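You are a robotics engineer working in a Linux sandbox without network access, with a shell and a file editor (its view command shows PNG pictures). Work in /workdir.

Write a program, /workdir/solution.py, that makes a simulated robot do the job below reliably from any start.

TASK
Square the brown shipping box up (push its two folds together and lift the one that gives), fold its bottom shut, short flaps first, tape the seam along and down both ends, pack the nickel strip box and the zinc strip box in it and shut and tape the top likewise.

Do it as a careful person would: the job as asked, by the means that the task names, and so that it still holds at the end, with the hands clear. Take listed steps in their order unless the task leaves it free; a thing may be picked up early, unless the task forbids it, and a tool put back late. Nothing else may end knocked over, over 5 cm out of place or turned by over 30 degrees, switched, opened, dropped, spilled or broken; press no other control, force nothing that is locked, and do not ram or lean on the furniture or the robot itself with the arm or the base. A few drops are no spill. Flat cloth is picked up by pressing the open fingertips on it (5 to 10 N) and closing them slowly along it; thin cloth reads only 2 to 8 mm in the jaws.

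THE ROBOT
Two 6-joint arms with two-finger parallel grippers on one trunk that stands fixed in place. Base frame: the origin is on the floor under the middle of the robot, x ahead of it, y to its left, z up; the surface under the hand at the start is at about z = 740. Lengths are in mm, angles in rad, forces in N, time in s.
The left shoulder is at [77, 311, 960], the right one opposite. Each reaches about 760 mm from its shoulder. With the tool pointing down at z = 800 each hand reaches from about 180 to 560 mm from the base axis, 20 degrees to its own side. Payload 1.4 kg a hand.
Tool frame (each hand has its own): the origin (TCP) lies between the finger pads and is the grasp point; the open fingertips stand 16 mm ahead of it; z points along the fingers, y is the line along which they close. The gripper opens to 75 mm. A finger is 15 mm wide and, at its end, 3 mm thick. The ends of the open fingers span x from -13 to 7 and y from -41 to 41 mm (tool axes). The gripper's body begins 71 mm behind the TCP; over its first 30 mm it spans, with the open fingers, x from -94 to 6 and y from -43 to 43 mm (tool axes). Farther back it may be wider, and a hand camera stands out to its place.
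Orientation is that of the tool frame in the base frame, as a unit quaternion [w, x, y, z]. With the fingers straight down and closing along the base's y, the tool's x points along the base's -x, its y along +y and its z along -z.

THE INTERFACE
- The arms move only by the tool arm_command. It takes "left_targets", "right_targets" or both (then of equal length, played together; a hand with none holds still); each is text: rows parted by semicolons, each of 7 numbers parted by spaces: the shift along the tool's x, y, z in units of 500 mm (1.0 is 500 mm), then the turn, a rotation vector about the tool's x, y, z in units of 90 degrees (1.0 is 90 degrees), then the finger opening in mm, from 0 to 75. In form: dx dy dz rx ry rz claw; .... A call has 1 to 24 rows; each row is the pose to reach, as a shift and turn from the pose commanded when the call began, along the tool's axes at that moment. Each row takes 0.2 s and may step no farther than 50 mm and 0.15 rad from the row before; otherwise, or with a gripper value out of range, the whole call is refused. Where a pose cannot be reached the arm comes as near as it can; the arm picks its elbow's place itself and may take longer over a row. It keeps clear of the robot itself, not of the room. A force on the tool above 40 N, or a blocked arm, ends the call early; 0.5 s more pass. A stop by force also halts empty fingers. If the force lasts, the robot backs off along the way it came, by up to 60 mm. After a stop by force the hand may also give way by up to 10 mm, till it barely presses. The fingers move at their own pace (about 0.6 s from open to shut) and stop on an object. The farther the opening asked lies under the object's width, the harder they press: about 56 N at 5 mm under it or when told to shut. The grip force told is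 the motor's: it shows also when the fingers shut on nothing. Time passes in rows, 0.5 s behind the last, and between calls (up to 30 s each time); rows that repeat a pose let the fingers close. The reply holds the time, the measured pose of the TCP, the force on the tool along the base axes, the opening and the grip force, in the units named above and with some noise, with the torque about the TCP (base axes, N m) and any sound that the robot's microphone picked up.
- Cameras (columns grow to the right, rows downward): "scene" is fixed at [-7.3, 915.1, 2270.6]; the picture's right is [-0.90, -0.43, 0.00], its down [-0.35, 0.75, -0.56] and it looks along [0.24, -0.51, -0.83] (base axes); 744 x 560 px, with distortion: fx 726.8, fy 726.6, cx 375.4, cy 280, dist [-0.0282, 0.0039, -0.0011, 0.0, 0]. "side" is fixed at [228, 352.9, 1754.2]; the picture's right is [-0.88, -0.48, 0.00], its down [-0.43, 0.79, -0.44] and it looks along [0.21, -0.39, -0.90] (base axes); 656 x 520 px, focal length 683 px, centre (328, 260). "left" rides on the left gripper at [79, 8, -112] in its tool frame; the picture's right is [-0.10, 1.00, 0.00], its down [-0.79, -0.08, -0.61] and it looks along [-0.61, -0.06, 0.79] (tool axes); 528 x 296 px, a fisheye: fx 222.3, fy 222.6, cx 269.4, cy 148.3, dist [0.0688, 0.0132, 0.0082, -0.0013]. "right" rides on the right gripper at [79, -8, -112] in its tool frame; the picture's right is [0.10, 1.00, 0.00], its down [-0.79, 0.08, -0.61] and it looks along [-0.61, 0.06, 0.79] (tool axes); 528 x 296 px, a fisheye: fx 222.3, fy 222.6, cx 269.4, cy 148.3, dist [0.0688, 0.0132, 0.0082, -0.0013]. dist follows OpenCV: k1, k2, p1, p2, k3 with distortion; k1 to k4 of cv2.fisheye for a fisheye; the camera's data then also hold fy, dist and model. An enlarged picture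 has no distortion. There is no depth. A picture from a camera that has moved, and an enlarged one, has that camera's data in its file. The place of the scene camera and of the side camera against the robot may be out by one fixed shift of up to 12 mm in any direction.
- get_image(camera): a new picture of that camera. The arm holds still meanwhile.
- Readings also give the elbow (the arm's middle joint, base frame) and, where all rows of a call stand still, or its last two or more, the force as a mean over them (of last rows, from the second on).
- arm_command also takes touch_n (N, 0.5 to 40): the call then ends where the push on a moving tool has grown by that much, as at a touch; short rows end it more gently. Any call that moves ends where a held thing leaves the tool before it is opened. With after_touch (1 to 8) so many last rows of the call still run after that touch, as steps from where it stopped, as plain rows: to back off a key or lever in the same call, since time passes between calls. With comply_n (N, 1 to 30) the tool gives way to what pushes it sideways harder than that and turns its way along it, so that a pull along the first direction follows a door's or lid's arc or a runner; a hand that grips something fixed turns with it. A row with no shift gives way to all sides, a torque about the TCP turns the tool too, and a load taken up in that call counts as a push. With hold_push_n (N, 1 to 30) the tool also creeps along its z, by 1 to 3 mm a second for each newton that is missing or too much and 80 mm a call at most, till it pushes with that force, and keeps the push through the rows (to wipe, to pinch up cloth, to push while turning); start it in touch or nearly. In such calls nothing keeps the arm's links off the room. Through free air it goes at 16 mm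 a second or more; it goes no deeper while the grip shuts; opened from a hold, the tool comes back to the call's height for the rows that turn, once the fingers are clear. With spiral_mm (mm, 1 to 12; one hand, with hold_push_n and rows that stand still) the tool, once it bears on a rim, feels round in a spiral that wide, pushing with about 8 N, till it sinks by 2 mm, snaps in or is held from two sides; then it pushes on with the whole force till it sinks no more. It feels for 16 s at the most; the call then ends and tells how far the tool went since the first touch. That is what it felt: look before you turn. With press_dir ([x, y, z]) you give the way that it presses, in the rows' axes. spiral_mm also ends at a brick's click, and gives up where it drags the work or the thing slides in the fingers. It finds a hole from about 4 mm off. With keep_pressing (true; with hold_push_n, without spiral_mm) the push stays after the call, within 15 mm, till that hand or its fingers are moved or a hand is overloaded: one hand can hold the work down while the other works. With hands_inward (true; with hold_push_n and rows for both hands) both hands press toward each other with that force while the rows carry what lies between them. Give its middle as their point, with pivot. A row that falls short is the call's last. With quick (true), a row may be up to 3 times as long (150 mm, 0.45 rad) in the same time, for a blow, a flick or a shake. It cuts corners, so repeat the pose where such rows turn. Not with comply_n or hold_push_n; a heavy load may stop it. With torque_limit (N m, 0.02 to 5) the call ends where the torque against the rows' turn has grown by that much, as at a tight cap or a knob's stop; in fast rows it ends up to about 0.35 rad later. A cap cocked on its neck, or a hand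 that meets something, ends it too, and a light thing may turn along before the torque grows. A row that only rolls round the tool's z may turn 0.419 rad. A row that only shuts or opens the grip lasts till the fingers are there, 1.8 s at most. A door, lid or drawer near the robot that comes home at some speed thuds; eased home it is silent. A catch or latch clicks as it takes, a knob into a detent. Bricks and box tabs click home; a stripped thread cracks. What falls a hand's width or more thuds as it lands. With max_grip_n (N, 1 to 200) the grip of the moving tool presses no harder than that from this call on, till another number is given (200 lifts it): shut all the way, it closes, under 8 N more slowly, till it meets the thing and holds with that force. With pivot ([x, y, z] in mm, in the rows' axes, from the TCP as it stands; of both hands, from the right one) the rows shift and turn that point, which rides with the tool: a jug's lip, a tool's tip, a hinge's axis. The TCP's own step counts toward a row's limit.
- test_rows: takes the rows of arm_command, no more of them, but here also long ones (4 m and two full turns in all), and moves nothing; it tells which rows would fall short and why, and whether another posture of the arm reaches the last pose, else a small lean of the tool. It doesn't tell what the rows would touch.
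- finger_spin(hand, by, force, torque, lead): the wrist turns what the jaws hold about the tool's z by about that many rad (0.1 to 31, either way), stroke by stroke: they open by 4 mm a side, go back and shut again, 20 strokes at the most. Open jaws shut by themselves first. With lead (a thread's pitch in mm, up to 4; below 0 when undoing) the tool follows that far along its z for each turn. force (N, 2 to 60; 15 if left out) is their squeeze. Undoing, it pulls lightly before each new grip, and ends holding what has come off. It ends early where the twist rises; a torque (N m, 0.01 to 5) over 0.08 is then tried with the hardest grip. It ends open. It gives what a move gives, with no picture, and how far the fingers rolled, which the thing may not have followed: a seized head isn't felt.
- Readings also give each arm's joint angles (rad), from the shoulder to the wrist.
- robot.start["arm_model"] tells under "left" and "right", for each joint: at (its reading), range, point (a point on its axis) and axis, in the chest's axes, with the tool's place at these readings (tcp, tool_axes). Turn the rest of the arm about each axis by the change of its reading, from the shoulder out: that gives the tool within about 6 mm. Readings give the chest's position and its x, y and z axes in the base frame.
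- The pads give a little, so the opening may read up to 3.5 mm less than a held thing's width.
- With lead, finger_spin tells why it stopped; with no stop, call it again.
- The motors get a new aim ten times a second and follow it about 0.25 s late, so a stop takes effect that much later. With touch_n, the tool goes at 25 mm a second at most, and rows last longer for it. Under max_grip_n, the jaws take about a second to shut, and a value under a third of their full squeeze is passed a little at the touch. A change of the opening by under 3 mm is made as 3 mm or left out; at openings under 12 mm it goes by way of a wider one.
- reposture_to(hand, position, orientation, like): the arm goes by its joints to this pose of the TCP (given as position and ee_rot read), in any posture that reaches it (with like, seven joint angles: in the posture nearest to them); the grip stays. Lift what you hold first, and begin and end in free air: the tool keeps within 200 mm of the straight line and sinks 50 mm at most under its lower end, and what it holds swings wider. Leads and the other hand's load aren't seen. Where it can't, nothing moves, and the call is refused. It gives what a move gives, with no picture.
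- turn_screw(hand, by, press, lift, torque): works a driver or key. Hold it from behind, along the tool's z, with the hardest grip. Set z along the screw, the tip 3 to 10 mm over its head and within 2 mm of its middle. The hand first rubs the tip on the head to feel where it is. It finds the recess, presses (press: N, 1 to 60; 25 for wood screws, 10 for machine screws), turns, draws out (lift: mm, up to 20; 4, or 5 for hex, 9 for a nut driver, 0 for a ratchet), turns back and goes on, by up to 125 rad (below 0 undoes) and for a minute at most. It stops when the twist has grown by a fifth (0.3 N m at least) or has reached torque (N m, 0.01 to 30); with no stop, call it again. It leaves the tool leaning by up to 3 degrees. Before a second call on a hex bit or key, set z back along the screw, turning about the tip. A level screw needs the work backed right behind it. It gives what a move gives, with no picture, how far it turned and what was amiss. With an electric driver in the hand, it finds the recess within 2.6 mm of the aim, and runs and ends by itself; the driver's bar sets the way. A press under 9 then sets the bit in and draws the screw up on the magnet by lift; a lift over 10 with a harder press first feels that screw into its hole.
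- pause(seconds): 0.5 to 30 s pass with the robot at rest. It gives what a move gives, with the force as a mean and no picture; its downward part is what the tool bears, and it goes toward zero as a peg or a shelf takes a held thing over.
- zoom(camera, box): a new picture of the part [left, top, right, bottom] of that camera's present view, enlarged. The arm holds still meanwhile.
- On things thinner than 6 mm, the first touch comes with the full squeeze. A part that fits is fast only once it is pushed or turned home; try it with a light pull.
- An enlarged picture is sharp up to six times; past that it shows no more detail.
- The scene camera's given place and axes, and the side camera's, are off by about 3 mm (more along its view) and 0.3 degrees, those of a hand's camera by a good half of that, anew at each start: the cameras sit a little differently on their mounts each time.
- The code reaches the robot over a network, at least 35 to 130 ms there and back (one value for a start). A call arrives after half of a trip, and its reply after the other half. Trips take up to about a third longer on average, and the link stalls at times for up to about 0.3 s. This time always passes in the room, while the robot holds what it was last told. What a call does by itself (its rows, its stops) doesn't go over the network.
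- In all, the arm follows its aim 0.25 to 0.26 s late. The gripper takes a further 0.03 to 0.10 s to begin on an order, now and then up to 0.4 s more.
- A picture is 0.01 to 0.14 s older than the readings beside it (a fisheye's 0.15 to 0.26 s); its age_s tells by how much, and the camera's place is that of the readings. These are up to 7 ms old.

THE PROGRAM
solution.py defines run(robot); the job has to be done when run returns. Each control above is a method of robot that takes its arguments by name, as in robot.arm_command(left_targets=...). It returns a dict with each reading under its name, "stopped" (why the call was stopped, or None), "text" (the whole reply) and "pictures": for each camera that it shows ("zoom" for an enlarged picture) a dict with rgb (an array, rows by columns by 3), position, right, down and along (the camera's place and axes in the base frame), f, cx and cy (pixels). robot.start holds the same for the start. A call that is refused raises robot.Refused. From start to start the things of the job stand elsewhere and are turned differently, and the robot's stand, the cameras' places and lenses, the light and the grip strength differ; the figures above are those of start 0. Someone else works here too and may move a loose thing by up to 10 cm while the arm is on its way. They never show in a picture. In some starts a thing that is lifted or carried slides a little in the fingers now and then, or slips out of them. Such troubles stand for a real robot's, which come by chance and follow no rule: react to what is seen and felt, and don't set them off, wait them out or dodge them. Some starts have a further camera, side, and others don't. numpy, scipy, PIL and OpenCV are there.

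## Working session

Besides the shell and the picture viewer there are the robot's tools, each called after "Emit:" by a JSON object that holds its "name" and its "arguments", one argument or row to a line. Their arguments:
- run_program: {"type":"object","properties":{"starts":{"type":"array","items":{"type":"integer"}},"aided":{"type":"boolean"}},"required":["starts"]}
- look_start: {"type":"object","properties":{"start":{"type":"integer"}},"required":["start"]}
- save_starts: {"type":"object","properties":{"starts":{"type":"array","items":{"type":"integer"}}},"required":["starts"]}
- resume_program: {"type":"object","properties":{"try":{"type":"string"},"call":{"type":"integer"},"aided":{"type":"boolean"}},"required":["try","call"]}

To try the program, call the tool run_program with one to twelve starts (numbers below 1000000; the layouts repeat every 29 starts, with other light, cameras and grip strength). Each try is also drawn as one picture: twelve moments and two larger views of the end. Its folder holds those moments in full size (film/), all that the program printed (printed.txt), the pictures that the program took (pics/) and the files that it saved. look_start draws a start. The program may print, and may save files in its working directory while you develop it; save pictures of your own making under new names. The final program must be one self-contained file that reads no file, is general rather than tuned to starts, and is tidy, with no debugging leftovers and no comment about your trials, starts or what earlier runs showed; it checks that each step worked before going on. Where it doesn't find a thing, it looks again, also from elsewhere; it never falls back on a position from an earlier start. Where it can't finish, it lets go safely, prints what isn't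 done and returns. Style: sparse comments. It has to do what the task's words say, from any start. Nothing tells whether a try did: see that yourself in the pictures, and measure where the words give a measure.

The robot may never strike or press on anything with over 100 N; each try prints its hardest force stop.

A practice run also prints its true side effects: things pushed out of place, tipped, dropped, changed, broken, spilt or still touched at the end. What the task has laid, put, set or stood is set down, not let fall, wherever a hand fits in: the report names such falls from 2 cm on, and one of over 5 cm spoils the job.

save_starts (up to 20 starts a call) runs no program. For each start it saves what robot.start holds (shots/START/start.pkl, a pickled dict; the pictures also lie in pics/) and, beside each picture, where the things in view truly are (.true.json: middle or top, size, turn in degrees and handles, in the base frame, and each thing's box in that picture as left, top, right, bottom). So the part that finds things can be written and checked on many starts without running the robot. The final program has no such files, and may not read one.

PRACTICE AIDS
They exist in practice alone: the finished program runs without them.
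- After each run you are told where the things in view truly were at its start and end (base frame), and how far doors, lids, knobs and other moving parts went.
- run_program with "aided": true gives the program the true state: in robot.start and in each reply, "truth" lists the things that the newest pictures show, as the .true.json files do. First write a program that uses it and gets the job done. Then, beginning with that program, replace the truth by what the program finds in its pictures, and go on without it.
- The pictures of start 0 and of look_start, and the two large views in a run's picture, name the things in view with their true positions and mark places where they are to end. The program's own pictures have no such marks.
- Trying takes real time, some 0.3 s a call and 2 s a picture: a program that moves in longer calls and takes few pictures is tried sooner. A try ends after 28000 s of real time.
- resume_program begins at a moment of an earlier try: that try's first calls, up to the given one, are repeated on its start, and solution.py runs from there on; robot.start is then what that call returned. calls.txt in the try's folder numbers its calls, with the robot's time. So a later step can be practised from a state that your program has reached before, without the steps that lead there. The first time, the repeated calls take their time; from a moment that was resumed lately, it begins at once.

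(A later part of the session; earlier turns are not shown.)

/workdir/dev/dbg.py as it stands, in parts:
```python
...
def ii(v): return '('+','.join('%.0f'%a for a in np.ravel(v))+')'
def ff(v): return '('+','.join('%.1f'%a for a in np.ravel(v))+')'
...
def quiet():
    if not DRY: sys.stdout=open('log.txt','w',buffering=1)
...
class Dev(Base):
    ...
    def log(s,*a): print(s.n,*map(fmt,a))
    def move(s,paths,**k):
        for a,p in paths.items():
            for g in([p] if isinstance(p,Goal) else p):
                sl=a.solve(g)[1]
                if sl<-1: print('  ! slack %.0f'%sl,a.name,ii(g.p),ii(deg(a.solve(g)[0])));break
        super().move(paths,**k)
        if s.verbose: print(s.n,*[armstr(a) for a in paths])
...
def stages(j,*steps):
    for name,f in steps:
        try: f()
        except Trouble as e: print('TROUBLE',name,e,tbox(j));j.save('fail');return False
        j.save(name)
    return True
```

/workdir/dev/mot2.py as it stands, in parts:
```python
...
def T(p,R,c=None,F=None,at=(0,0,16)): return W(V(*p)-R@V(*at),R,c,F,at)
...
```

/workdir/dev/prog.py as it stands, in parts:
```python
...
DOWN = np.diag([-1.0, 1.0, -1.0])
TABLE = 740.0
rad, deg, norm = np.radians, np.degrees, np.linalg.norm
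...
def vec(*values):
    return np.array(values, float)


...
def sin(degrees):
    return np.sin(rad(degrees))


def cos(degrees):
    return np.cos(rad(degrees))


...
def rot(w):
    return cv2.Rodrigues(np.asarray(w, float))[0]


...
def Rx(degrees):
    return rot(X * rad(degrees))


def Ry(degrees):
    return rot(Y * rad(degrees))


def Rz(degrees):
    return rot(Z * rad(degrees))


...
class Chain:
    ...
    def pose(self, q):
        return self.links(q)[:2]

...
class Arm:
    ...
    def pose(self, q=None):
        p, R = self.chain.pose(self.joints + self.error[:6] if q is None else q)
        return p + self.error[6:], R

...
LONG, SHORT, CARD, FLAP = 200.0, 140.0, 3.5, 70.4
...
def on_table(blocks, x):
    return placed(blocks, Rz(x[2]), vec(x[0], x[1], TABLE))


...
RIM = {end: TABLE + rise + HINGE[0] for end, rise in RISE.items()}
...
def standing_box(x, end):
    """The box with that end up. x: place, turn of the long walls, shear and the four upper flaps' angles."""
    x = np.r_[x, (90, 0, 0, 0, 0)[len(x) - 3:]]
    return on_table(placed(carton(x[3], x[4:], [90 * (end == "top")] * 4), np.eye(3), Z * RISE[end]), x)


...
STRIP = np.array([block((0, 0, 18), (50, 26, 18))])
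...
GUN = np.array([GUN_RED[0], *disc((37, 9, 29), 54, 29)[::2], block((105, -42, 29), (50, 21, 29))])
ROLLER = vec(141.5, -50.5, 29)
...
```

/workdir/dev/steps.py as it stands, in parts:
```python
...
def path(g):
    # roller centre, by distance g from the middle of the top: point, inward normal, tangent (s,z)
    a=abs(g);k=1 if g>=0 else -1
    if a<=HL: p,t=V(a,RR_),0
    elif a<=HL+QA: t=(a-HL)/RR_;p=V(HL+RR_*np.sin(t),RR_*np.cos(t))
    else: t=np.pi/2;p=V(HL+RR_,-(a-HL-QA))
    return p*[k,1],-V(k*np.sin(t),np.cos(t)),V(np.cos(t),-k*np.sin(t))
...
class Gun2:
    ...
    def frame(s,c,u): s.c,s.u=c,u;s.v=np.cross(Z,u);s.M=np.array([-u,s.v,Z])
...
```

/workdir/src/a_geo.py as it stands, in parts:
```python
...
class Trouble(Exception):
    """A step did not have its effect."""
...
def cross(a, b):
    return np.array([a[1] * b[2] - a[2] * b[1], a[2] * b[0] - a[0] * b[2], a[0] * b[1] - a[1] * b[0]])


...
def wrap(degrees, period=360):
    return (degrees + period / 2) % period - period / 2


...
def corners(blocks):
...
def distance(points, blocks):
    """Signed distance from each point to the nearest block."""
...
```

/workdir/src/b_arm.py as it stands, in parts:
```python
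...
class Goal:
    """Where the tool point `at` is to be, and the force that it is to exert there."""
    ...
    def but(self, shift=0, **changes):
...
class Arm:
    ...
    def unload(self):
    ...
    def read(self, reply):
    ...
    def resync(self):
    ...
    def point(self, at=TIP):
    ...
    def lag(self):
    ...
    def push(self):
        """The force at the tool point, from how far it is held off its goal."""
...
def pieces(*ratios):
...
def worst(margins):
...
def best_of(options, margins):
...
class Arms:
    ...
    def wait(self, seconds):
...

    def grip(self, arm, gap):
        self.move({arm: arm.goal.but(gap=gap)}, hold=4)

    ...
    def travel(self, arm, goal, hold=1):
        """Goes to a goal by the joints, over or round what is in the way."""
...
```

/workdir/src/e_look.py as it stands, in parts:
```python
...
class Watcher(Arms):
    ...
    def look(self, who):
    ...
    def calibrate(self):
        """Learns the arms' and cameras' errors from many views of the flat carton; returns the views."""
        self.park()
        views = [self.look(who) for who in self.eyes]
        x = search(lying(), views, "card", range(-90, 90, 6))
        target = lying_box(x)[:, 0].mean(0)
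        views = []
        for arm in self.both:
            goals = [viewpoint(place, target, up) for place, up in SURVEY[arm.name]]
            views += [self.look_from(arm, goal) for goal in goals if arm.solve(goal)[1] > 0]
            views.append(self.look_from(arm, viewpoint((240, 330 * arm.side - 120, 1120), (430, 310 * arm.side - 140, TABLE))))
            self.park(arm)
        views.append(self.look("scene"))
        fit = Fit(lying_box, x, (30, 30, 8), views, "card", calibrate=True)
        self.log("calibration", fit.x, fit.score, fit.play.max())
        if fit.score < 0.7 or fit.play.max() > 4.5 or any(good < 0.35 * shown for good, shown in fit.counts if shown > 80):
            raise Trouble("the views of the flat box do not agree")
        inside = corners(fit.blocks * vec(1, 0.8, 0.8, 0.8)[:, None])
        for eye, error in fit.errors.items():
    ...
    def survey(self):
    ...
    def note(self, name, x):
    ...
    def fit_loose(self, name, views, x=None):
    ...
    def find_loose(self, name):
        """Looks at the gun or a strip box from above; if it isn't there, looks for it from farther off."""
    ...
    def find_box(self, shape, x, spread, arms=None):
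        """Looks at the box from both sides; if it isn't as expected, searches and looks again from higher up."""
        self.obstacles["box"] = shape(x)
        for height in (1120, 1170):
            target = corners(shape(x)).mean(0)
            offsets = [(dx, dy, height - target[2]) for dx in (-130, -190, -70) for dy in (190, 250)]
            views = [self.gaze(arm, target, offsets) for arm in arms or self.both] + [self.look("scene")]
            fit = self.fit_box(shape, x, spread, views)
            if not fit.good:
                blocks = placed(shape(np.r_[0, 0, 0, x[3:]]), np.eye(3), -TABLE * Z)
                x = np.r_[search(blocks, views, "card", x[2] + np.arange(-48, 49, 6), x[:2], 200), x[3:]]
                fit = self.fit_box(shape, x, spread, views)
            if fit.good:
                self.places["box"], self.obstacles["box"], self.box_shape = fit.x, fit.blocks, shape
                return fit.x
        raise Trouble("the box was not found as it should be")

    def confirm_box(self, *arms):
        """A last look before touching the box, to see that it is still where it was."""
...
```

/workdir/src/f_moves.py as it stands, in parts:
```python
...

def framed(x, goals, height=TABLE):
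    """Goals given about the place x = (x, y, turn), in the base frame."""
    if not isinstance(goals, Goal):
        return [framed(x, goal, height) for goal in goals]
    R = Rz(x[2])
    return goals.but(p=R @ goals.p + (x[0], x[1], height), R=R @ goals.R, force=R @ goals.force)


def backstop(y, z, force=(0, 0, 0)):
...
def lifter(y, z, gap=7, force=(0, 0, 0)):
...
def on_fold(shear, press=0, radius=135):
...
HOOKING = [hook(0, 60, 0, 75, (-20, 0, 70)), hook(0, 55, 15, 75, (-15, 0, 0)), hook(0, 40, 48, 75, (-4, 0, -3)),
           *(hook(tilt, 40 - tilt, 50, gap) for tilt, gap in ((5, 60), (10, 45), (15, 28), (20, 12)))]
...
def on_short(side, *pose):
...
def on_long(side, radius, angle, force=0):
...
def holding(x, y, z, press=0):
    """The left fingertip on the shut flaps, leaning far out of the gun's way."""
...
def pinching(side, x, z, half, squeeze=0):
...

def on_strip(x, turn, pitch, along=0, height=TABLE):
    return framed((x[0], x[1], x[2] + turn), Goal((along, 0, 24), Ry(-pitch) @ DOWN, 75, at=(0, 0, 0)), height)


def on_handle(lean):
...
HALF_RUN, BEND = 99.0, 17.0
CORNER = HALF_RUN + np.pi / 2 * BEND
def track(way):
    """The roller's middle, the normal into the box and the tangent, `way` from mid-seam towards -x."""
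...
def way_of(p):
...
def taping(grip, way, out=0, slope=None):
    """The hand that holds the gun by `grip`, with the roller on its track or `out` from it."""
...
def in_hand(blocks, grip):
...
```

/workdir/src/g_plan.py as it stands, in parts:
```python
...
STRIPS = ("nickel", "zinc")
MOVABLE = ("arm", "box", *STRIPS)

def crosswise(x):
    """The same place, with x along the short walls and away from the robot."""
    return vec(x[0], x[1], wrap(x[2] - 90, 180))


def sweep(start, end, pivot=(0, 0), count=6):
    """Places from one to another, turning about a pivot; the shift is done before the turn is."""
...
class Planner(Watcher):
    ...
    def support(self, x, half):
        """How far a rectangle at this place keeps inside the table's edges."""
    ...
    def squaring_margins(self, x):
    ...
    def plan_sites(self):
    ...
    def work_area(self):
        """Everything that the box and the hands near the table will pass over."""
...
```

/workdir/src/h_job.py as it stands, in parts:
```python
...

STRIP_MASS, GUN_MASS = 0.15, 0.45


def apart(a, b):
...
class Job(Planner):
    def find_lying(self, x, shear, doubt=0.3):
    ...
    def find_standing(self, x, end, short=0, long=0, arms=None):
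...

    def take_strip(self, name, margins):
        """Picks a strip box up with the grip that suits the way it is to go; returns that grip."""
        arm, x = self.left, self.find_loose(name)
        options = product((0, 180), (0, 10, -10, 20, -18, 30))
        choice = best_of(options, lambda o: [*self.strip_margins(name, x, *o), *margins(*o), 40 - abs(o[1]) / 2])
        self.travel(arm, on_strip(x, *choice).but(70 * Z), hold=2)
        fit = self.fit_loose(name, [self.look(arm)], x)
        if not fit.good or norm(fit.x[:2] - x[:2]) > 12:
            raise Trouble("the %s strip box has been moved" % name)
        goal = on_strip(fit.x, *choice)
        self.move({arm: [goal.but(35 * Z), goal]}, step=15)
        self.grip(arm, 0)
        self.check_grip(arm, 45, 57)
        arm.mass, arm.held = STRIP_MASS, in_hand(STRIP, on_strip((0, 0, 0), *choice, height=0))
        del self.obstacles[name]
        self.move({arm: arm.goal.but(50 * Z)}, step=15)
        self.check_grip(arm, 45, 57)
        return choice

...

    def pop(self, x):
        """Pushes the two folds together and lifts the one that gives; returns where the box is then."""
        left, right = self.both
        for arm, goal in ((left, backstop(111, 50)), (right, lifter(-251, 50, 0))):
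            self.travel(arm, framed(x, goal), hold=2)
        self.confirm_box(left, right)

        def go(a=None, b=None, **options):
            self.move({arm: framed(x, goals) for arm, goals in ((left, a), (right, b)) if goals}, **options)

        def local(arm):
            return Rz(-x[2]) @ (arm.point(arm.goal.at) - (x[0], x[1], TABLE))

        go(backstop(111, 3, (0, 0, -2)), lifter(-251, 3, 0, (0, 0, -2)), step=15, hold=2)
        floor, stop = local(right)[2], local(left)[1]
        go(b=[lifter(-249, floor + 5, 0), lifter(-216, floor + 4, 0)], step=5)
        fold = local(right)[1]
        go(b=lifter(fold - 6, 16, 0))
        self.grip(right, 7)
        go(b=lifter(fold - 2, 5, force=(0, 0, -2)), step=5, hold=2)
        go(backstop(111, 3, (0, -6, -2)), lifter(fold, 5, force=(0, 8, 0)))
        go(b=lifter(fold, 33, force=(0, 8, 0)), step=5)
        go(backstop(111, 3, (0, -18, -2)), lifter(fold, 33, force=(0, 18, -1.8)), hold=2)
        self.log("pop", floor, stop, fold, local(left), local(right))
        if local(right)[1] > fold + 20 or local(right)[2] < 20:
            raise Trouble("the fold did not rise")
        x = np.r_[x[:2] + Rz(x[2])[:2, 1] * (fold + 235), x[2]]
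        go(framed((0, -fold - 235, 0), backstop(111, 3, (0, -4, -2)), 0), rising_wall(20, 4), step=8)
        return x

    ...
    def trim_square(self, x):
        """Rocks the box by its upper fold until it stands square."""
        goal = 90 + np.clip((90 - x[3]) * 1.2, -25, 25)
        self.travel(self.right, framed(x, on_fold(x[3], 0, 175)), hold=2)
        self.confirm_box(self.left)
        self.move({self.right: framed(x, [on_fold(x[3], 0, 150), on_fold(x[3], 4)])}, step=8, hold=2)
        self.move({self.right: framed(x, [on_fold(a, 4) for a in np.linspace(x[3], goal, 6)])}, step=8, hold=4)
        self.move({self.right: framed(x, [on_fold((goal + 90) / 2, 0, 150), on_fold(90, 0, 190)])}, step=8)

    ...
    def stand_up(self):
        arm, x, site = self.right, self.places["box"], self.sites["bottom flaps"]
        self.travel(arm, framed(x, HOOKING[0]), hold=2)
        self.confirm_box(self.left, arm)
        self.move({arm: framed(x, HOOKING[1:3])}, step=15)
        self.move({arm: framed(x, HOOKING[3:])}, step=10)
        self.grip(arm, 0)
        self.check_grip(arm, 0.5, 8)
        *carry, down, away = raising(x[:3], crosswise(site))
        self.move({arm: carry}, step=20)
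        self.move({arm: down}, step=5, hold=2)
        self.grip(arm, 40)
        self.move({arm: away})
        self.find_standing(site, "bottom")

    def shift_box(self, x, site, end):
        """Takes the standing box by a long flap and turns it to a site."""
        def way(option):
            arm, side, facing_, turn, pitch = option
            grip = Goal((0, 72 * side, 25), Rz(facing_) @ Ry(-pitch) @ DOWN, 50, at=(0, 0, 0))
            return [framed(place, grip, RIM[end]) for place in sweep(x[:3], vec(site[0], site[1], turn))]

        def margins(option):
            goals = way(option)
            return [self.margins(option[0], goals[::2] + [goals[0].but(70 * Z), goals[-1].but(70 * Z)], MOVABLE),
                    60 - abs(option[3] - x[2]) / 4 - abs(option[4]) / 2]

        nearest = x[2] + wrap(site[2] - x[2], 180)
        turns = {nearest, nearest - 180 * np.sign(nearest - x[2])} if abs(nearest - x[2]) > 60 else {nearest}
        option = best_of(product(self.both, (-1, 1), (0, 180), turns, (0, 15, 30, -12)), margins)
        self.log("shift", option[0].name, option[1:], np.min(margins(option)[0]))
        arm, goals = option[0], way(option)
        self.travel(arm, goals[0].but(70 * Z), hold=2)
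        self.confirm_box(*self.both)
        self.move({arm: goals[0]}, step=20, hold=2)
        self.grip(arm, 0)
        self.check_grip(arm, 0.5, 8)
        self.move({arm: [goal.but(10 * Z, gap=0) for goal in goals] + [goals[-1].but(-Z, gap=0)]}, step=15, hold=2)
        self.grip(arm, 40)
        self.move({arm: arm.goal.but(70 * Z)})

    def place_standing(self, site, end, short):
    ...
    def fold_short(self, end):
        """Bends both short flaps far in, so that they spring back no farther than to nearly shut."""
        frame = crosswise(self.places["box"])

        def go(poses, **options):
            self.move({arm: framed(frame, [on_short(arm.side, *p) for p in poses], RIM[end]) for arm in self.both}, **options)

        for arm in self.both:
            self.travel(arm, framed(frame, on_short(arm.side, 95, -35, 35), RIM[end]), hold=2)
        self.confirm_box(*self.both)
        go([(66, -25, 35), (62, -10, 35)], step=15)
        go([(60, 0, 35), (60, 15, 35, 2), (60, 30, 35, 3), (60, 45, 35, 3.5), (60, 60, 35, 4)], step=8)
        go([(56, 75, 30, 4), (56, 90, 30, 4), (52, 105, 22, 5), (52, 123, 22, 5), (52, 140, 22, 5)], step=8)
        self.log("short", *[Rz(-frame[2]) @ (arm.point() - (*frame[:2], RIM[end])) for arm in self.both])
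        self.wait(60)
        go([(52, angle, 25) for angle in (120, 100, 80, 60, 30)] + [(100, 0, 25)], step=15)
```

View /workdir/view/b.png

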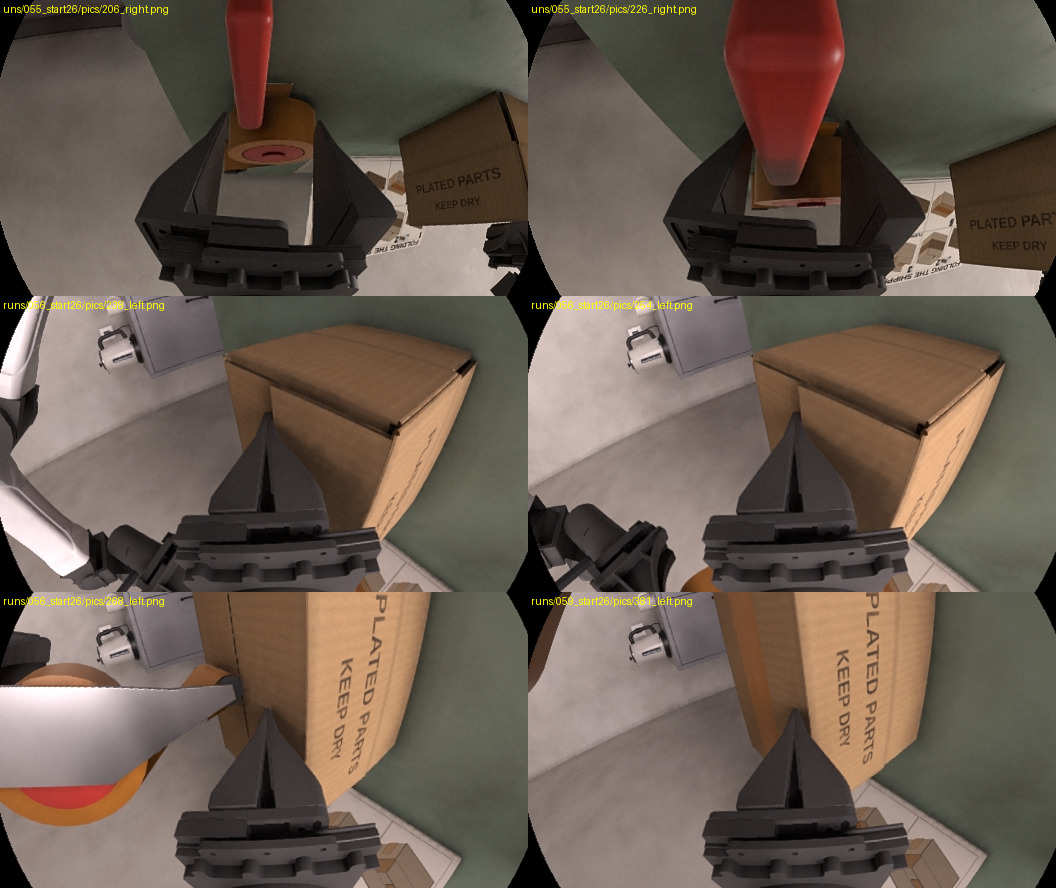

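```bash
cd /workdir && python3 - <<'E'
import re
def sub(f,a,b):
    s=open(f).read();assert s.count(a)==1,(f,a,s.count(a));open(f,'w').write(s.replace(a,b))
sub('src/f_moves.py','''def framed(x, goals, height=TABLE):
    """Goals given about the place x = (x, y, turn), in the base frame."""
    if not isinstance(goals, Goal):
        return [framed(x, goal, height) for goal in goals]
    R = Rz(x[2])
    return goals.but(p=R @ goals.p + (x[0], x[1], height), R=R @ goals.R, force=R @ goals.force)
''','''def from_local(x, p, height=TABLE):
    return Rz(x[2]) @ p + (x[0], x[1], height)


def to_local(x, p, height=TABLE):
    return Rz(-x[2]) @ (p - (x[0], x[1], height))


def framed(x, goals, height=TABLE):
    """Goals given about the place x = (x, y, turn), in the base frame."""
    if not isinstance(goals, Goal):
        return [framed(x, goal, height) for goal in goals]
    return goals.but(p=from_local(x, goals.p, height), R=Rz(x[2]) @ goals.R, force=Rz(x[2]) @ goals.force)
''')
sub('src/f_moves.py','''def on_strip(x, turn, pitch, along=0, height=TABLE):
    return framed((x[0], x[1], x[2] + turn), Goal((along, 0, 24), Ry(-pitch) @ DOWN, 75, at=(0, 0, 0)), height)
''','''def on_strip(x, turn, pitch=0, along=0, height=TABLE):
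    return framed((x[0], x[1], x[2] + turn), Goal((along, 0, 31), Ry(-pitch) @ DOWN, 75, at=(0, 0, 0)), height)
''')
sub('src/b_arm.py','''    def grip(self, arm, gap):''','''    def firm_up(self, *arms):
        """Adds the level force that the tools lack to stand at their goals."""
        self.move({arm: arm.goal.but(force=np.r_[np.clip(arm.push()[:2], -6, 6), arm.goal.force[2]]) for arm in arms}, hold=2)

    def grip(self, arm, gap):''')
s=open('src/h_job.py').read()
a=s.index('    def take_strip');b=s.index('    def pop(')
s=s[:a]+'''    def attempt(self, step, *arguments, arms=None, tries=3):
        """Does a step, backing off and beginning it anew when it goes wrong."""
        for _ in range(tries - 1):
            try:
                return step(*arguments)
            except Trouble as trouble:
                self.log("retry", trouble)
                self.retreat(*(arms or self.both))
        return step(*arguments)

    def retreat(self, *arms):
        for arm in arms:
            arm.resync()
            if arm.goal.p[2] < 960:
                self.move({arm: arm.goal.but(30 * Z - 35 * arm.goal.R[:, 2])}, step=15)

    def check_grip(self, arm, least, most):
        if not least < arm.gap < most:
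            arm.unload()
            raise Trouble("the %s hand does not hold what it should" % arm.name)

    def set_down(self, arm, goal, least, most, gap=75):
        self.move({arm: goal.but(20 * Z, gap=0)}, step=12, hold=2)
        self.firm_up(arm)
        self.move({arm: goal.but(-1.5 * Z, gap=0, force=arm.goal.force)}, step=8, hold=2)
        self.log("down", arm.lag(), arm.goal.force)
        self.check_grip(arm, least, most)
        arm.unload()
        self.move({arm: arm.goal.but()})
        self.grip(arm, gap)

    def strip_margins(self, name, x, *grip):
        goal = on_strip(x, *grip)
        return self.margins(self.left, [goal, goal.but(70 * Z)], ("arm", "table", "box", name)) + 15

    def take_strip(self, name, pitches=(0,), along=0):
        """Picks a strip box up; returns the hand's pitch on it."""
        arm, x = self.left, self.find_loose(name)
        turn, pitch = best_of(product((0, 180), pitches), lambda o: [self.strip_margins(name, x, *o, along), 40 - abs(o[1]) / 2])
        self.travel(arm, on_strip(x, turn, pitch, along).but(65 * Z), hold=2)
        fit = self.fit_loose(name, [self.look(arm)], x)
        if not fit.good or norm(fit.x[:2] - x[:2]) > 12:
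            raise Trouble("the %s strip box has been moved" % name)
        goal = on_strip(fit.x, turn, pitch, along)
        self.move({arm: [goal.but(30 * Z), goal]}, step=15)
        self.grip(arm, 0)
        self.check_grip(arm, *STRIP_GAP)
        arm.mass, arm.held = STRIP_MASS, in_hand(STRIP, on_strip((0, 0, 0), 0, pitch, along, 0))
        del self.obstacles[name]
        self.move({arm: arm.goal.but(50 * Z)}, step=15)
        self.check_grip(arm, *STRIP_GAP)
        return pitch

    def stow(self, name, area):
        """Moves a strip box out of the work area, to where the left hand can take it from straight above."""
        def room(spot):
            blocks = on_table(STRIP, spot)
            return [distance(corners(blocks), area).min() + 15, self.room(blocks, ("arm", "box", "shelf", name)) - 15,
                    self.support(spot, (50, 26)) + 10]

        def reach(spot, *grip):
            return max(self.strip_margins(name, spot, turn, *grip).min() for turn in (0, 180))

        spots = [vec(*spot) for spot in product(range(210, 600, 25), np.arange(self.bounds[1, 1] - 40, -60, -25), (0, 90))]
        spots = sorted(spots, key=lambda spot: -worst(room(spot)))[:60]
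        pitch = self.take_strip(name, (0, 10, -10, 20, -18, 30))
        spot = best_of(spots, lambda spot: [*room(spot), reach(spot, pitch), reach(spot, 0, OFF_CENTRE)])
        goal = on_strip(spot, best_of((0, 180), lambda turn: self.strip_margins(name, spot, turn, pitch)), pitch)
        self.log("stow", name, spot, pitch, room(spot), reach(spot, pitch), reach(spot, 0, OFF_CENTRE))
        self.travel(self.left, goal.but(55 * Z, gap=0))
        self.set_down(self.left, goal, *STRIP_GAP)
        self.note(name, spot)
        self.move({self.left: self.left.goal.but(70 * Z, force=0 * Z)})

    def within_reach(self, name):
        return max(self.strip_margins(name, self.places[name], turn, 0, OFF_CENTRE).min() for turn in (0, 180)) > 22

    def clear_table(self):
        area = self.work_area()
        for name in sorted(STRIPS, key=lambda name: -self.places[name][1]):
            if distance(corners(on_table(STRIP, self.places[name])), area).min() < 8 or not self.within_reach(name):
                self.attempt(self.stow, name, area)

    def drag(self, x):
        """Slides and turns the flat box to its site under two fingertips."""
        site = self.sites["flat"]
        places = sweep(x[:3], vec(*site[:2], x[2] + np.clip(wrap(site[2] - x[2]), -100, 100)), (0, -70))

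        def way(arm, slant, lean, pitch):
            spot = Rz(slant - (places[0][2] + places[-1][2]) / 2) @ Y * 100 * arm.side + (0, -70, 7)
            return [Goal(from_local(place, spot), Rx(-arm.side * lean) @ Ry(-pitch) @ DOWN, 0, -4 * Z) for place in places]

        def margins(arm, *option):
            return np.r_[self.margins(arm, way(arm, *option)[::3], ("arm", "table", "box")), 35 - abs(option[0]) / 4]

        slants = {slant: {arm: best_of(product([slant], (15, 30), (0, 15, 30)), lambda o: margins(arm, *o)) for arm in self.both}
                  for slant in (0, 20, -20)}
        choice = best_of(slants.values(), lambda options: [margins(arm, *options[arm]) for arm in self.both])
        ways = {arm: way(arm, *choice[arm]) for arm in self.both}
        self.log("drag", list(choice.values()), [margins(arm, *choice[arm]).min() for arm in self.both])
        self.meet({arm: goals[0].but(60 * Z, force=0 * Z) for arm, goals in ways.items()})
        self.move({arm: [goals[0].but(force=0 * Z), goals[0]] for arm, goals in ways.items()}, step=15, hold=2)
        self.move(ways, step=12, hold=2)
        self.firm_up(*self.both)
        self.log("dragged", *[arm.lag() for arm in self.both], *[arm.goal.force for arm in self.both])
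        self.move({arm: [arm.goal.but(force=0 * Z), arm.goal.but(60 * Z, force=0 * Z)] for arm in self.both})

    def meet(self, goals):
        """Brings the hands to where a step on the box begins, and sees that the box is still there."""
        for arm, goal in goals.items():
            self.travel(arm, goal, hold=2)
        self.confirm_box(*self.both)

    def place_flat(self):
        def margin(x):
            return worst(self.squaring_margins(np.r_[x[:3], self.sites["bottom flaps"][:2]]))

        for _ in range(5):
            x = self.find_lying(self.places["box"], 2.3)
            if margin(x) > min(margin(self.sites["flat"]) - 8, 15) and apart(x, self.sites["flat"])[0] < 50:
                self.sites["flat"] = x[:3]
                self.clear_table()
                return x
            self.clear_table()
            self.drag(x)
            self.places["box"] = self.sites["flat"]
        raise Trouble("the flat box does not follow the fingers")

'''+s[b:]
s=s.replace('STRIP_MASS, GUN_MASS = 0.15, 0.45','''STRIP_MASS, GUN_MASS = 0.15, 0.45
STRIP_GAP, GUN_GAP, CARD_GAP = (45, 57), (15, 28), (0.5, 8)
OFF_CENTRE = -30  # of the grip on a strip box, so that the palm fits between the walls''')
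s=s.replace('self.check_grip(arm, 0.5, 8)','self.check_grip(arm, *CARD_GAP)')
s=s.replace('''        for arm, goal in ((left, backstop(111, 50)), (right, lifter(-251, 50, 0))):
            self.travel(arm, framed(x, goal), hold=2)
        self.confirm_box(left, right)
''','''        self.meet({left: framed(x, backstop(111, 50)), right: framed(x, lifter(-251, 50, 0))})
''')
s=s.replace('return Rz(-x[2]) @ (arm.point(arm.goal.at) - (x[0], x[1], TABLE))','return to_local(x, arm.point(arm.goal.at))')
s=s.replace('''        self.travel(self.right, framed(x, on_fold(x[3], 0, 175)), hold=2)
        self.confirm_box(self.left)
''','''        self.meet({self.right: framed(x, on_fold(x[3], 0, 175))})
''')
s=s.replace('''        self.travel(arm, framed(x, HOOKING[0]), hold=2)
        self.confirm_box(self.left, arm)
''','''        self.meet({arm: framed(x, HOOKING[0])})
''')
s=s.replace('''        self.travel(arm, goals[0].but(70 * Z), hold=2)
        self.confirm_box(*self.both)
''','''        self.meet({arm: goals[0].but(70 * Z)})
''')
s=s.replace('''        for arm in self.both:
            self.travel(arm, framed(frame, on_short(arm.side, 95, -35, 35), RIM[end]), hold=2)
        self.confirm_box(*self.both)
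''','''        self.meet({arm: framed(frame, on_short(arm.side, 95, -35, 35), RIM[end]) for arm in self.both})
''')
s=s.replace("Rz(-frame[2]) @ (arm.point() - (*frame[:2], RIM[end]))","to_local(frame, arm.point(), RIM[end])")
s=s.rstrip('\n')+'''

    def fold_long(self, end):
        """Shuts the long flaps and leaves the left fingertip holding both; returns the place of the seam."""
        left, right = self.both
        x, height = lengthwise(self.places["box"]), RIM[end]

        def go(poses, **options):
            self.move({arm: framed(x, [on_long(arm.side, *p) for p in poses], height) for arm in self.both}, **options)

        def tips():
            return vec(*(to_local(x, arm.point(), height)[1] for arm in self.both))

        self.meet({arm: framed(x, on_long(arm.side, 95, -35), height) for arm in self.both})
        go([(68, -25), (64, -10)], step=15)
        go([(62, 0), (62, 15, 5), (62, 22, 7)], step=6, hold=3)
        self.log("long", tips())
        if np.ptp(tips()) > 104:  # the long flaps have met the short ones, which give way slowly
            go([(60, 20, 12)], step=6, hold=3)
            for i in range(60):
                if np.ptp(tips()) < 90:
                    break
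                self.wait(4)
            self.log("waited", i * 4, tips())
        go([(60, 35, 7), (58, 45, 7), (55, 60, 6), (52, 75, 6), (50, 90, 7)], step=6)
        self.wait(12)
        self.log("shut", *[to_local(x, arm.point(), height) for arm in self.both])
        if max(arm.point()[2] for arm in self.both) > height + 15:
            raise Trouble("the long flaps do not go down")
        x = np.r_[from_local(x, tips().mean() * Y)[:2], x[2]]
        self.move({left: framed(x, [on_long(1, 54, 70), on_long(1, 54, 45), holding(-70, 10, 62), holding(-70, -9, 52)], height)}, step=15)
        self.move({left: framed(x, [holding(-70, -9, 30), holding(-70, -9, 10, 4), holding(-70, -9, 0, 9)], height)}, step=8, hold=2)
        self.move({left: left.goal.but(force=-13 * Z), right: [right.goal.but(force=0 * Z), framed(x, on_long(-1, 70, 45), height)]}, step=15)
        self.obstacles["box"] = standing_box(np.r_[x, [90] * 5], end)
        self.log("held", to_local(x, left.point(), height))
        return x

    def take_gun(self, lean):
        """Takes the gun by its handle; returns where it lay."""
        arm, x, grip = self.right, self.find_loose("gun"), on_handle(lean)
        goal = framed(x, grip)
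        self.travel(arm, goal.but(-75 * goal.R[:, 2]), hold=2)
        fit = self.fit_loose("gun", [self.look(arm), self.look("scene")], x)
        if not fit.good or norm(fit.x[:2] - x[:2]) > 12:
            raise Trouble("the gun has been moved")
        self.move({arm: framed(fit.x, grip)}, step=15, hold=2)
        self.log("at gun", arm.lag())
        self.grip(arm, 0)
        self.check_grip(arm, *GUN_GAP)
        self.handle = grip
        arm.mass, arm.mass_at, arm.held = GUN_MASS, grip.R.T @ (ROLLER + (-110, 55, 0) - grip.p), in_hand(GUN, grip)
        del self.obstacles["gun"]
        self.move({arm: arm.goal.but(120 * Z)}, step=15, hold=2)
        self.check_grip(arm, *GUN_GAP)
        return fit.x

    def lay_gun(self, x):
        goal = framed(x, self.handle)
        self.travel(self.right, goal.but(110 * Z, gap=0))
        self.set_down(self.right, goal, *GUN_GAP)
        self.note("gun", x)
        self.move({self.right: self.right.goal.but(45 * Z - 45 * goal.R[:, 2], force=0 * Z)}, step=15)

    def tape(self, x, end, depth):
        """Rolls the gun up the far wall, along the seam and down the near wall, and cuts the tape."""
        left, right = self.both
        height, last, pull, aside = RIM[end], CORNER + depth, 0, False

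        def roller():
            return to_local(x, right.point(right.goal.at), height)

        def go(goal, **options):
            self.move({right: framed(x, goal, height)}, **options)

        self.travel(right, framed(x, taping(self.handle, -CORNER, 25).but(40 * Z), height))
        go([taping(self.handle, -CORNER, 15), taping(self.handle, -last, 10)], step=12, hold=2)
        self.log("roller", roller(), self.probe(x, height))
        go(taping(self.handle, -last).but(force=-5 * X), step=4, hold=2)
        for i in range(220):
            p = roller()
            way = way_of(p)
            if way >= last - 1:
                break
            on, normal, _ = track(way)
            sunk = np.clip((p - on) @ normal, -8, 8)
            if i % 6 == 0:
                self.log("roll", way, p[1], sunk, pull, self.probe(x, height))
            if way > -35 and not aside:
                aside = True
                go(right.goal.but(p=p, R=Rz(-x[2]) @ right.goal.R, force=-6 * Z))
                self.move({left: framed(x, [holding(-70, -9, 0), holding(-70, 0, 25), holding(-50, 56, 25), holding(0, 56, 15),
                                            holding(0, 56, 0, 12)], height)}, step=15)
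            _, normal, tangent = track(way + 4)
            press = (2.5 if HALF_RUN - 2 < abs(way + 4) < CORNER + 4 else 5) - 0.6 * max(0, pull - 3)
            goal = taping(self.handle, way + 4, -0.8 * sunk)
            go(goal.but(R=rot(-normal * rad(np.clip(0.8 * p[1], -6, 6))) @ goal.R, force=press * normal + pull * tangent), step=7, hold=0)
            pull = np.clip(pull + np.clip(0.12 * (way + 4 - way_of(roller())), -1, 0.5), -1, 6)
        else:
            raise Trouble("the gun does not roll on")
        self.sounds, p = "", roller()
        for slope in range(40, 70, 4):
            go(taping(self.handle, way, 0, slope).but(p=p, force=(3, 0, -1)))
            self.log("cut", slope, roller(), self.sounds)
            if "snap" in self.sounds:
                break
        go(taping(self.handle, way, 22, slope), step=8)
        go(taping(self.handle, CORNER, 25, slope).but(70 * Z), step=15)
        self.move({left: [left.goal.but(force=0 * Z), left.goal.but(50 * Z, force=0 * Z)]})

    def probe(self, *a):
        pass

    def turn_over(self):
        """Lifts the box between two fingertips low on its walls, so that it swings over, and sets it down."""
        x, site, below = lengthwise(self.places["box"]), self.sites["landing"], 84
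        start, half, bias = RIM["bottom"] + 2 - below, 73, np.zeros(3)

        def goals(place, z, out=0, squeeze=9):
            return {arm: framed(place, pinching(arm.side, -8, 0, half + out, squeeze), z).but(bias * arm.side) for arm in self.both}

        def span():
            return norm(self.left.point(self.left.goal.at) - self.right.point(self.right.goal.at))

        self.meet(goals(x, start + 110, 45, 0))
        self.move(goals(x, start, 25, 0), step=20)
        self.move(goals(x, start, 5, 0), step=10)
        self.move(goals(x, start, -5, 0), step=4)
        self.move(goals(x, start, -5), hold=2)
        half = span() / 2
        x = np.r_[x[:2] + np.mean([arm.lag() @ Rz(x[2])[:, 1] for arm in self.both]) * Rz(x[2])[:2, 1], x[2]]
        self.log("pinch", half, x)
        radius, over = np.hypot(110, below), site - (52, 0, 0)
        way = [(*x, start), (*x, 935), (*over, 935), (*over, TABLE + radius * cos(20))]
        way += [(*(over + radius * (sin(a) - sin(20)) * X), TABLE - 2 + radius * cos(a)) for a in (35, 45, 52.6)]
        for a, b in zip(np.array(way), np.array(way[1:])):
            count = pieces(norm(b - a) / 16)
            for *place, z in np.linspace(a, b, count + 1)[1:]:
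                self.move(goals(place, z), step=8, turn=0.07, hold=0)
                uneven, across = (self.left.lag() - self.right.lag()) / 2 + bias, Rz(place[2])[:, 1]
                bias = np.clip(bias - 0.6 * (uneven - across * (uneven @ across)), -25, 25)
                if span() < 2 * half - 15:
                    raise Trouble("the box has slipped from the fingers")
            self.log("swing", b, span() - 2 * half, bias)
        self.move(goals(place, z, 0, 0), step=5)
        self.move(goals(place, z, 25, 0), step=5)
        self.move(goals(place, z + 130, 50, 0))
        self.find_standing(site, "top")

    def pack(self, name, along):
        arm, x = self.left, self.find_standing(self.places["box"], "top")
        if not self.within_reach(name):
            self.stow(name, self.obstacles["box"])
        self.take_strip(name, along=OFF_CENTRE)
        place = np.r_[from_local(lengthwise(x), along * X)[:2], x[2]]
        goal = best_of([on_strip(place, turn, 0, OFF_CENTRE, TABLE + 2 * CARD).but(gap=0) for turn in (90, -90)],
                       lambda goal: self.margins(arm, [goal, goal.but(180 * Z)], ("table", *MOVABLE)))
        self.log("pack", self.margins(arm, [goal, goal.but(180 * Z)], ("table", *MOVABLE)), goal.R[:, 0])
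        self.meet({arm: goal.but(175 * Z)})
        self.check_grip(arm, *STRIP_GAP)
        self.firm_up(arm)
        self.move({arm: goal.but(60 * Z, force=arm.goal.force)}, step=15)
        self.set_down(arm, goal, *STRIP_GAP, gap=60)
        self.move({arm: arm.goal.but(150 * Z, force=0 * Z)}, step=15)
'''
open('src/h_job.py','w').write(s)
sub('src/g_plan.py','''def crosswise(x):''','''def lengthwise(x):
    """The same place, with x along the long walls and away from the robot."""
    return vec(x[0], x[1], wrap(x[2], 180))


def crosswise(x):''')
sub('src/e_look.py','x[2] + np.arange(-48, 49, 6), x[:2], 200)','x[2] + np.arange(-72, 73, 6), x[:2], 200)')
E
cat >> dev/dbg.py <<'E'
def trueroller(s):
    g=s.truth['red tape gun'];return g
def tgun(s): return {k:v for k,v in s.truth['red tape gun'].items() if k not in('box','name')}
E
tools/mk.sh; grep -n -A12 "def trueroller" dev/*.py | grep -v dbg | head -30
cat > solution.py <<'E'
import sys;sys.path.insert(0,'/workdir/dev')
from dbg import *
def run(robot):
    quiet();j=Dev(robot)
    stages(j,('survey',lambda:(j.survey(),j.plan_sites(),print({k:ii(v) for k,v in j.sites.items()}))),('flat',j.place_flat),('square',j.square_up),('stand',j.stand_up),('short',lambda:j.fold_short('bottom')),('turn',lambda:j.place_standing(j.sites['bottom'],'bottom',80)))
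E
cat dev/dry*.py 2>/dev/null | head -60; ls dev tools
```

```text
--
dev/mot2.py:134:def trueroller(b):
dev/mot2.py-135-    from scipy.optimize import least_squares
dev/mot2.py-136-    g=b.truth['red tape gun'];C=V(*g['centre']);H=V(*g['handles'][0])-C;G0=b.R.R@(Ry(-35)@DOWN).T
dev/mot2.py-137-    def res(w):
dev/mot2.py-138-        G=Rot.from_rotvec(w).as_matrix()@G0;y=D(g['yaw'])
dev/mot2.py-139-        return np.r_[G@V(-94,-17,0)-H,100*(G[2,2]-np.cos(D(g['tilt']))),100*(G[1,0]*np.cos(y)-G[0,0]*np.sin(y)),2*w]
dev/mot2.py-140-    w=least_squares(res,np.zeros(3)).x;G=Rot.from_rotvec(w).as_matrix()@G0
dev/mot2.py-141-    return C+G@V(141.5,-50.5,2),G
dev:
__pycache__
dbg.py
exp_stroke.py
geo.py
mot.py
mot2.py
prog.py
sites.pkl
steps.py

tools:
cal1.py
cal2.py
cal3.py
cal4.py
cal5.py
col.py
dry.py
fit2.py
fitarm.py
flipst.py
gunmeas.py
hand.py
kin1.py
kin2.py
kin3.py
kin4.py
kin5.py
kin6.py
l.sh
lay.py
lg.sh
mk.sh
mont.py
ov1.py
plan.py
plot.py
pr.sh
prn.sh
sites.py
st.py
starts.py
tapeplan.py
two.sh
zs.sh
```

```bash
cd /workdir && python3 - <<'E'
s=open('dev/dbg.py').read()
s=s[:s.index('def trueroller')]+'''def trueroller(s):
    from scipy.optimize import least_squares
    g=s.truth['red tape gun'];C=vec(*g['centre']);H=vec(*g['handles'][0])-C;G0=s.right.pose()[1]@s.handle.R.T
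    def res(w):
        G=rot(w)@G0;y=rad(g['yaw'])
        return np.r_[G@vec(-94,-17,0)-H,100*(G[2,2]-cos(g['tilt'])),100*(G[1,0]*np.cos(y)-G[0,0]*np.sin(y)),2*w]
    w=least_squares(res,np.zeros(3)).x;G=rot(w)@G0
    return C+G@vec(141.5,-50.5,2),G,deg(G0.T@w)
def trueclosed(s):
    t=s.truth['box'];u=Rz(t['yaw'])@X;v=np.cross(Z,u);c=vec(*t['centre'])
    k=np.sign(v@(vec(*s.truth['box back wall']['centre'])-c));c=c+72*k*v;return vec(c[0],c[1],wrap(t['yaw'],180))
def _probe(s,x,height):
    V=[s.look(w) for w in('scene',s.right,s.left)];P,G,w=trueroller(s);b=trueclosed(s)
    pickle.dump((V,s.right.pose(),s.handle,P,G,b,x,height),open('probe_%04d.pkl'%s.n,'wb'))
    return 'true%s turn%s box%s'%(ii(to_local(b,P,height)),ff(w),ii(b-x))
Dev.probe=_probe
'''
open('dev/dbg.py','w').write(s)
E
cat tools/dry.py | head -50
```

```text
import os,sys;os.environ['DRY']='1';sys.path[:0]=['/workdir/dev','/workdir']
from mot2 import *
class Dry:
    dry=1;Refused=Exception
    def attach(s,b): s.b=b;s.start=dict(b.r);s.start.pop('truth',None)
    def reply(s):
        r={'stopped':None,'t':0,'text':''}
        for h in(s.b.L,s.b.R):
            p,R=h.chain.fk(h.qd);n=h.name
            r.update({n+'_position':p,n+'_ee_rot':R2q(R),n+'_joint angles':np.insert(h.qd,2,0),n+'_force':[0,0,0],n+'_torque':[0,0,0],n+'_finger_gap':h.claw,n+'_grasp_force':0})
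        return r
    def arm_command(s,**k): return s.reply()
    def pause(s,**k): return s.reply()
    def get_image(s,camera): return {'pictures':{camera:s.b.cams.get(camera)}}
    def zoom(s,**k): return {'pictures':{'zoom':None}}
import solution
solution.run(Dry())
```

Emit:
{"name": "run_program", "arguments": {
  "starts": [1,3],
  "aided": true
}}

```text
start 1: the program ran to its end; ended at 300 s after 168 calls; force stops 0; side effects: none; picture: runs/070_start1/film.png
truly, at the start (base frame, mm): brown shipping box middle [293.0, -8.0, 742.0], turned -67.0 degrees; nickel strip box middle [236.0, 174.0, 758.0], turned -59.0 degrees; brown shipping box inside top [257.0, -24.0, 813.0], turned -67.0 degrees; zinc strip box middle [372.0, 180.0, 758.0], turned -52.0 degrees; brown shipping box left wall middle [282.0, 19.0, 748.0], turned to 2.0 degrees (shut 90.0, open 0.0); brown shipping box left bottom flap middle [210.0, -11.0, 748.0], turned to 0.0 degrees (shut 90.0, open 0.0); brown shipping box front bottom flap middle [219.0, -40.0, 742.0], turned to 0.0 degrees (shut 90.0, open 0.0); brown shipping box back wall middle [349.0, -137.0, 751.0], turned to 178.0 degrees (shut 90.0, open 0.0); brown shipping box back bottom flap middle [274.0, -169.0, 751.0], turned to 0.0 degrees (shut 90.0, open 0.0); brown shipping box left top flap middle [353.0, 50.0, 748.0], turned to 0.0 degrees (shut 90.0, open 0.0); brown shipping box front top flap middle [368.0, 24.0, 742.0], turned to 0.0 degrees (shut 90.0, open 0.0); brown shipping box right wall middle [361.0, -165.0, 744.0], turned to 2.0 degrees (shut 90.0, open 0.0); brown shipping box right bottom flap middle [289.0, -195.0, 744.0], turned to -0.0 degrees (shut 90.0, open 0.0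); brown shipping box back top flap middle [423.0, -105.0, 751.0], turned to 0.0 degrees (shut 90.0, open 0.0); brown shipping box right top flap middle [432.0, -134.0, 744.0], turned to -0.0 degrees (shut 90.0, open 0.0); red tape gun middle [375.0, -344.0, 769.0], turned 6.0 degrees
truly, at the end (base frame, mm): brown shipping box middle [371.0, 66.0, 742.0], turned -73.0 degrees; nickel strip box middle [227.0, 239.0, 758.0], turned -88.0 degrees; brown shipping box inside top [333.0, 54.0, 813.0], turned -73.0 degrees; zinc strip box middle [536.0, 219.0, 758.0], turned 91.0 degrees; brown shipping box back bottom flap middle [293.0, 43.0, 886.0], turned to -1.3 degrees (shut 90.0, open 0.0); brown shipping box back wall middle [371.0, 68.0, 885.0], turned to 89.4 degrees (shut 90.0, open 0.0); brown shipping box back top flap middle [448.0, 92.0, 885.0], turned to 0.0 degrees (shut 90.0, open 0.0); brown shipping box right bottom flap middle [327.0, -53.0, 814.0], turned to 0.1 degrees (shut 90.0, open 0.0); brown shipping box right wall middle [401.0, -30.0, 814.0], turned to 90.6 degrees (shut 90.0, open 0.0); brown shipping box right top flap middle [475.0, -7.0, 814.0], turned to 0.0 degrees (shut 90.0, open 0.0); brown shipping box left bottom flap middle [267.0, 140.0, 814.0], turned to 1.3 degrees (shut 90.0, open 0.0); brown shipping box left wall middle [340.0, 164.0, 814.0], turned to 90.6 degrees (shut 90.0, open 0.0); brown shipping box front bottom flap middle [293.0, 42.0, 742.0], turned to 0.2 degrees (shut 90.0, open 0.0); brown shipping box left top flap middle [414.0, 187.0, 814.0], turned to 0.0 degrees (shut 90.0, open 0.0); brown shipping box front top flap middle [449.0, 91.0, 742.0], turned to 0.3 degrees (shut 90.0, open 0.0); box leaflet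 middle [654.0, -86.0, 873.0], turned -92.0 degrees
truly, parts that move: brown shipping box left wall turns from 90 (shut) to 0 (open) degrees: 2 at the start, 2 to 135 on the way, 90.6 at the end; brown shipping box left bottom flap turns from 90 (shut) to 0 (open) degrees: 0 at the start, 0 to 4.6 on the way, 1.3 at the end; brown shipping box front bottom flap turns from 90 (shut) to 0 (open) degrees: 0 at the start, 0 to 0.2 on the way, 0.2 at the end; brown shipping box back wall turns from 90 (shut) to 0 (open) degrees: 178 at the start, 45 to 178 on the way, 89.4 at the end; brown shipping box back bottom flap turns from 90 (shut) to 0 (open) degrees: 0 at the start, -1.5 to 0 on the way, -1.3 at the end; brown shipping box left top flap turns from 90 (shut) to 0 (open) degrees: 0 at the start, 0 to 0 on the way, 0 at the end; brown shipping box front top flap turns from 90 (shut) to 0 (open) degrees: 0 at the start, 0 to 0.3 on the way, 0.3 at the end; brown shipping box right wall turns from 90 (shut) to 0 (open) degrees: 2 at the start, 2 to 135 on the way, 90.6 at the end

start 3: the program ran to its end; ended at 388 s after 195 calls; force stops 0; side effects: none; picture: runs/070_start3/film.png
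truly, at the start (base frame, mm): brown shipping box middle [379.0, -132.0, 742.0], turned -3.0 degrees; nickel strip box middle [305.0, 58.0, 758.0], turned -115.0 degrees; brown shipping box inside top [377.0, -171.0, 813.0], turned -3.0 degrees; zinc strip box middle [501.0, 96.0, 758.0], turned 38.0 degrees; brown shipping box left bottom flap middle [345.0, -207.0, 748.0], turned to 0.0 degrees (shut 90.0, open 0.0); brown shipping box left wall middle [349.0, -130.0, 748.0], turned to 2.0 degrees (shut 90.0, open 0.0); brown shipping box front bottom flap middle [375.0, -213.0, 742.0], turned to 0.0 degrees (shut 90.0, open 0.0); brown shipping box left top flap middle [353.0, -53.0, 748.0], turned to 0.0 degrees (shut 90.0, open 0.0); brown shipping box front top flap middle [383.0, -50.0, 742.0], turned to 0.0 degrees (shut 90.0, open 0.0); brown shipping box back wall middle [518.0, -139.0, 751.0], turned to 178.0 degrees (shut 90.0, open 0.0); brown shipping box back bottom flap middle [514.0, -220.0, 751.0], turned to 0.0 degrees (shut 90.0, open 0.0); brown shipping box back top flap middle [523.0, -57.0, 751.0], turned to 0.0 degrees (shut 90.0, open 0.0); brown shipping box right top flap middle [552.0, -63.0, 744.0], turned to -0.0 degrees (shut 90.0, open 0.0); box leaflet middle [733.0, -82.0, 873.0], turned -90.0 degrees; red tape gun middle [496.0, -489.0, 769.0], turned -3.0 degrees
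truly, at the end (base frame, mm): brown shipping box middle [399.0, -105.0, 856.0], turned 178.0 degrees; nickel strip box middle [304.0, 139.0, 758.0], turned -179.0 degrees; brown shipping box inside top [396.0, -177.0, 896.0], turned 178.0 degrees; zinc strip box middle [480.0, 162.0, 758.0], turned 0.0 degrees; brown shipping box back bottom flap middle [387.0, -249.0, 938.0], turned to -1.2 degrees (shut 90.0, open 0.0); brown shipping box right bottom flap middle [326.0, -176.0, 900.0], turned to 87.0 degrees (shut 90.0, open 0.0); brown shipping box front bottom flap middle [399.0, -104.0, 938.0], turned to -1.3 degrees (shut 90.0, open 0.0); brown shipping box right wall middle [291.0, -173.0, 856.0], turned to 87.2 degrees (shut 90.0, open 0.0); brown shipping box back wall middle [387.0, -248.0, 856.0], turned to 92.8 degrees (shut 90.0, open 0.0); brown shipping box left bottom flap middle [459.0, -178.0, 901.0], turned to 85.3 degrees (shut 90.0, open 0.0); brown shipping box left wall middle [494.0, -181.0, 856.0], turned to 87.2 degrees (shut 90.0, open 0.0); brown shipping box right top flap middle [291.0, -172.0, 779.0], turned to -0.0 degrees (shut 90.0, open 0.0); brown shipping box back top flap middle [387.0, -247.0, 775.0], turned to 1.0 degrees (shut 90.0, open 0.0); brown shipping box front top flap middle [399.0, -105.0, 775.0], turned to 0.4 degrees (shut 90.0, open 0.0); brown shipping box left top flap middle [494.0, -181.0, 779.0], turned to 0.0 degrees (shut 90.0, open 0.0); red tape gun middle [496.0, -489.0, 769.0], turned -3.0 degrees
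truly, parts that move: brown shipping box left bottom flap turns from 90 (shut) to 0 (open) degrees: 0 at the start, 0 to 142 on the way, 85.3 at the end; brown shipping box left wall turns from 90 (shut) to 0 (open) degrees: 2 at the start, 2 to 135 on the way, 87.2 at the end; brown shipping box front bottom flap turns from 90 (shut) to 0 (open) degrees: 0 at the start, -1.5 to 0.1 on the way, -1.3 at the end; brown shipping box left top flap turns from 90 (shut) to 0 (open) degrees: 0 at the start, 0 to 0 on the way, 0 at the end; brown shipping box front top flap turns from 90 (shut) to 0 (open) degrees: 0 at the start, 0 to 3.7 on the way, 0.4 at the end; brown shipping box back wall turns from 90 (shut) to 0 (open) degrees: 178 at the start, 45 to 178 on the way, 92.8 at the end; brown shipping box back bottom flap turns from 90 (shut) to 0 (open) degrees: 0 at the start, -3 to 0.4 on the way, -1.2 at the end; brown shipping box back top flap turns from 90 (shut) to 0 (open) degrees: 0 at the start, -0.1 to 1 on the way, 1 at the end
```

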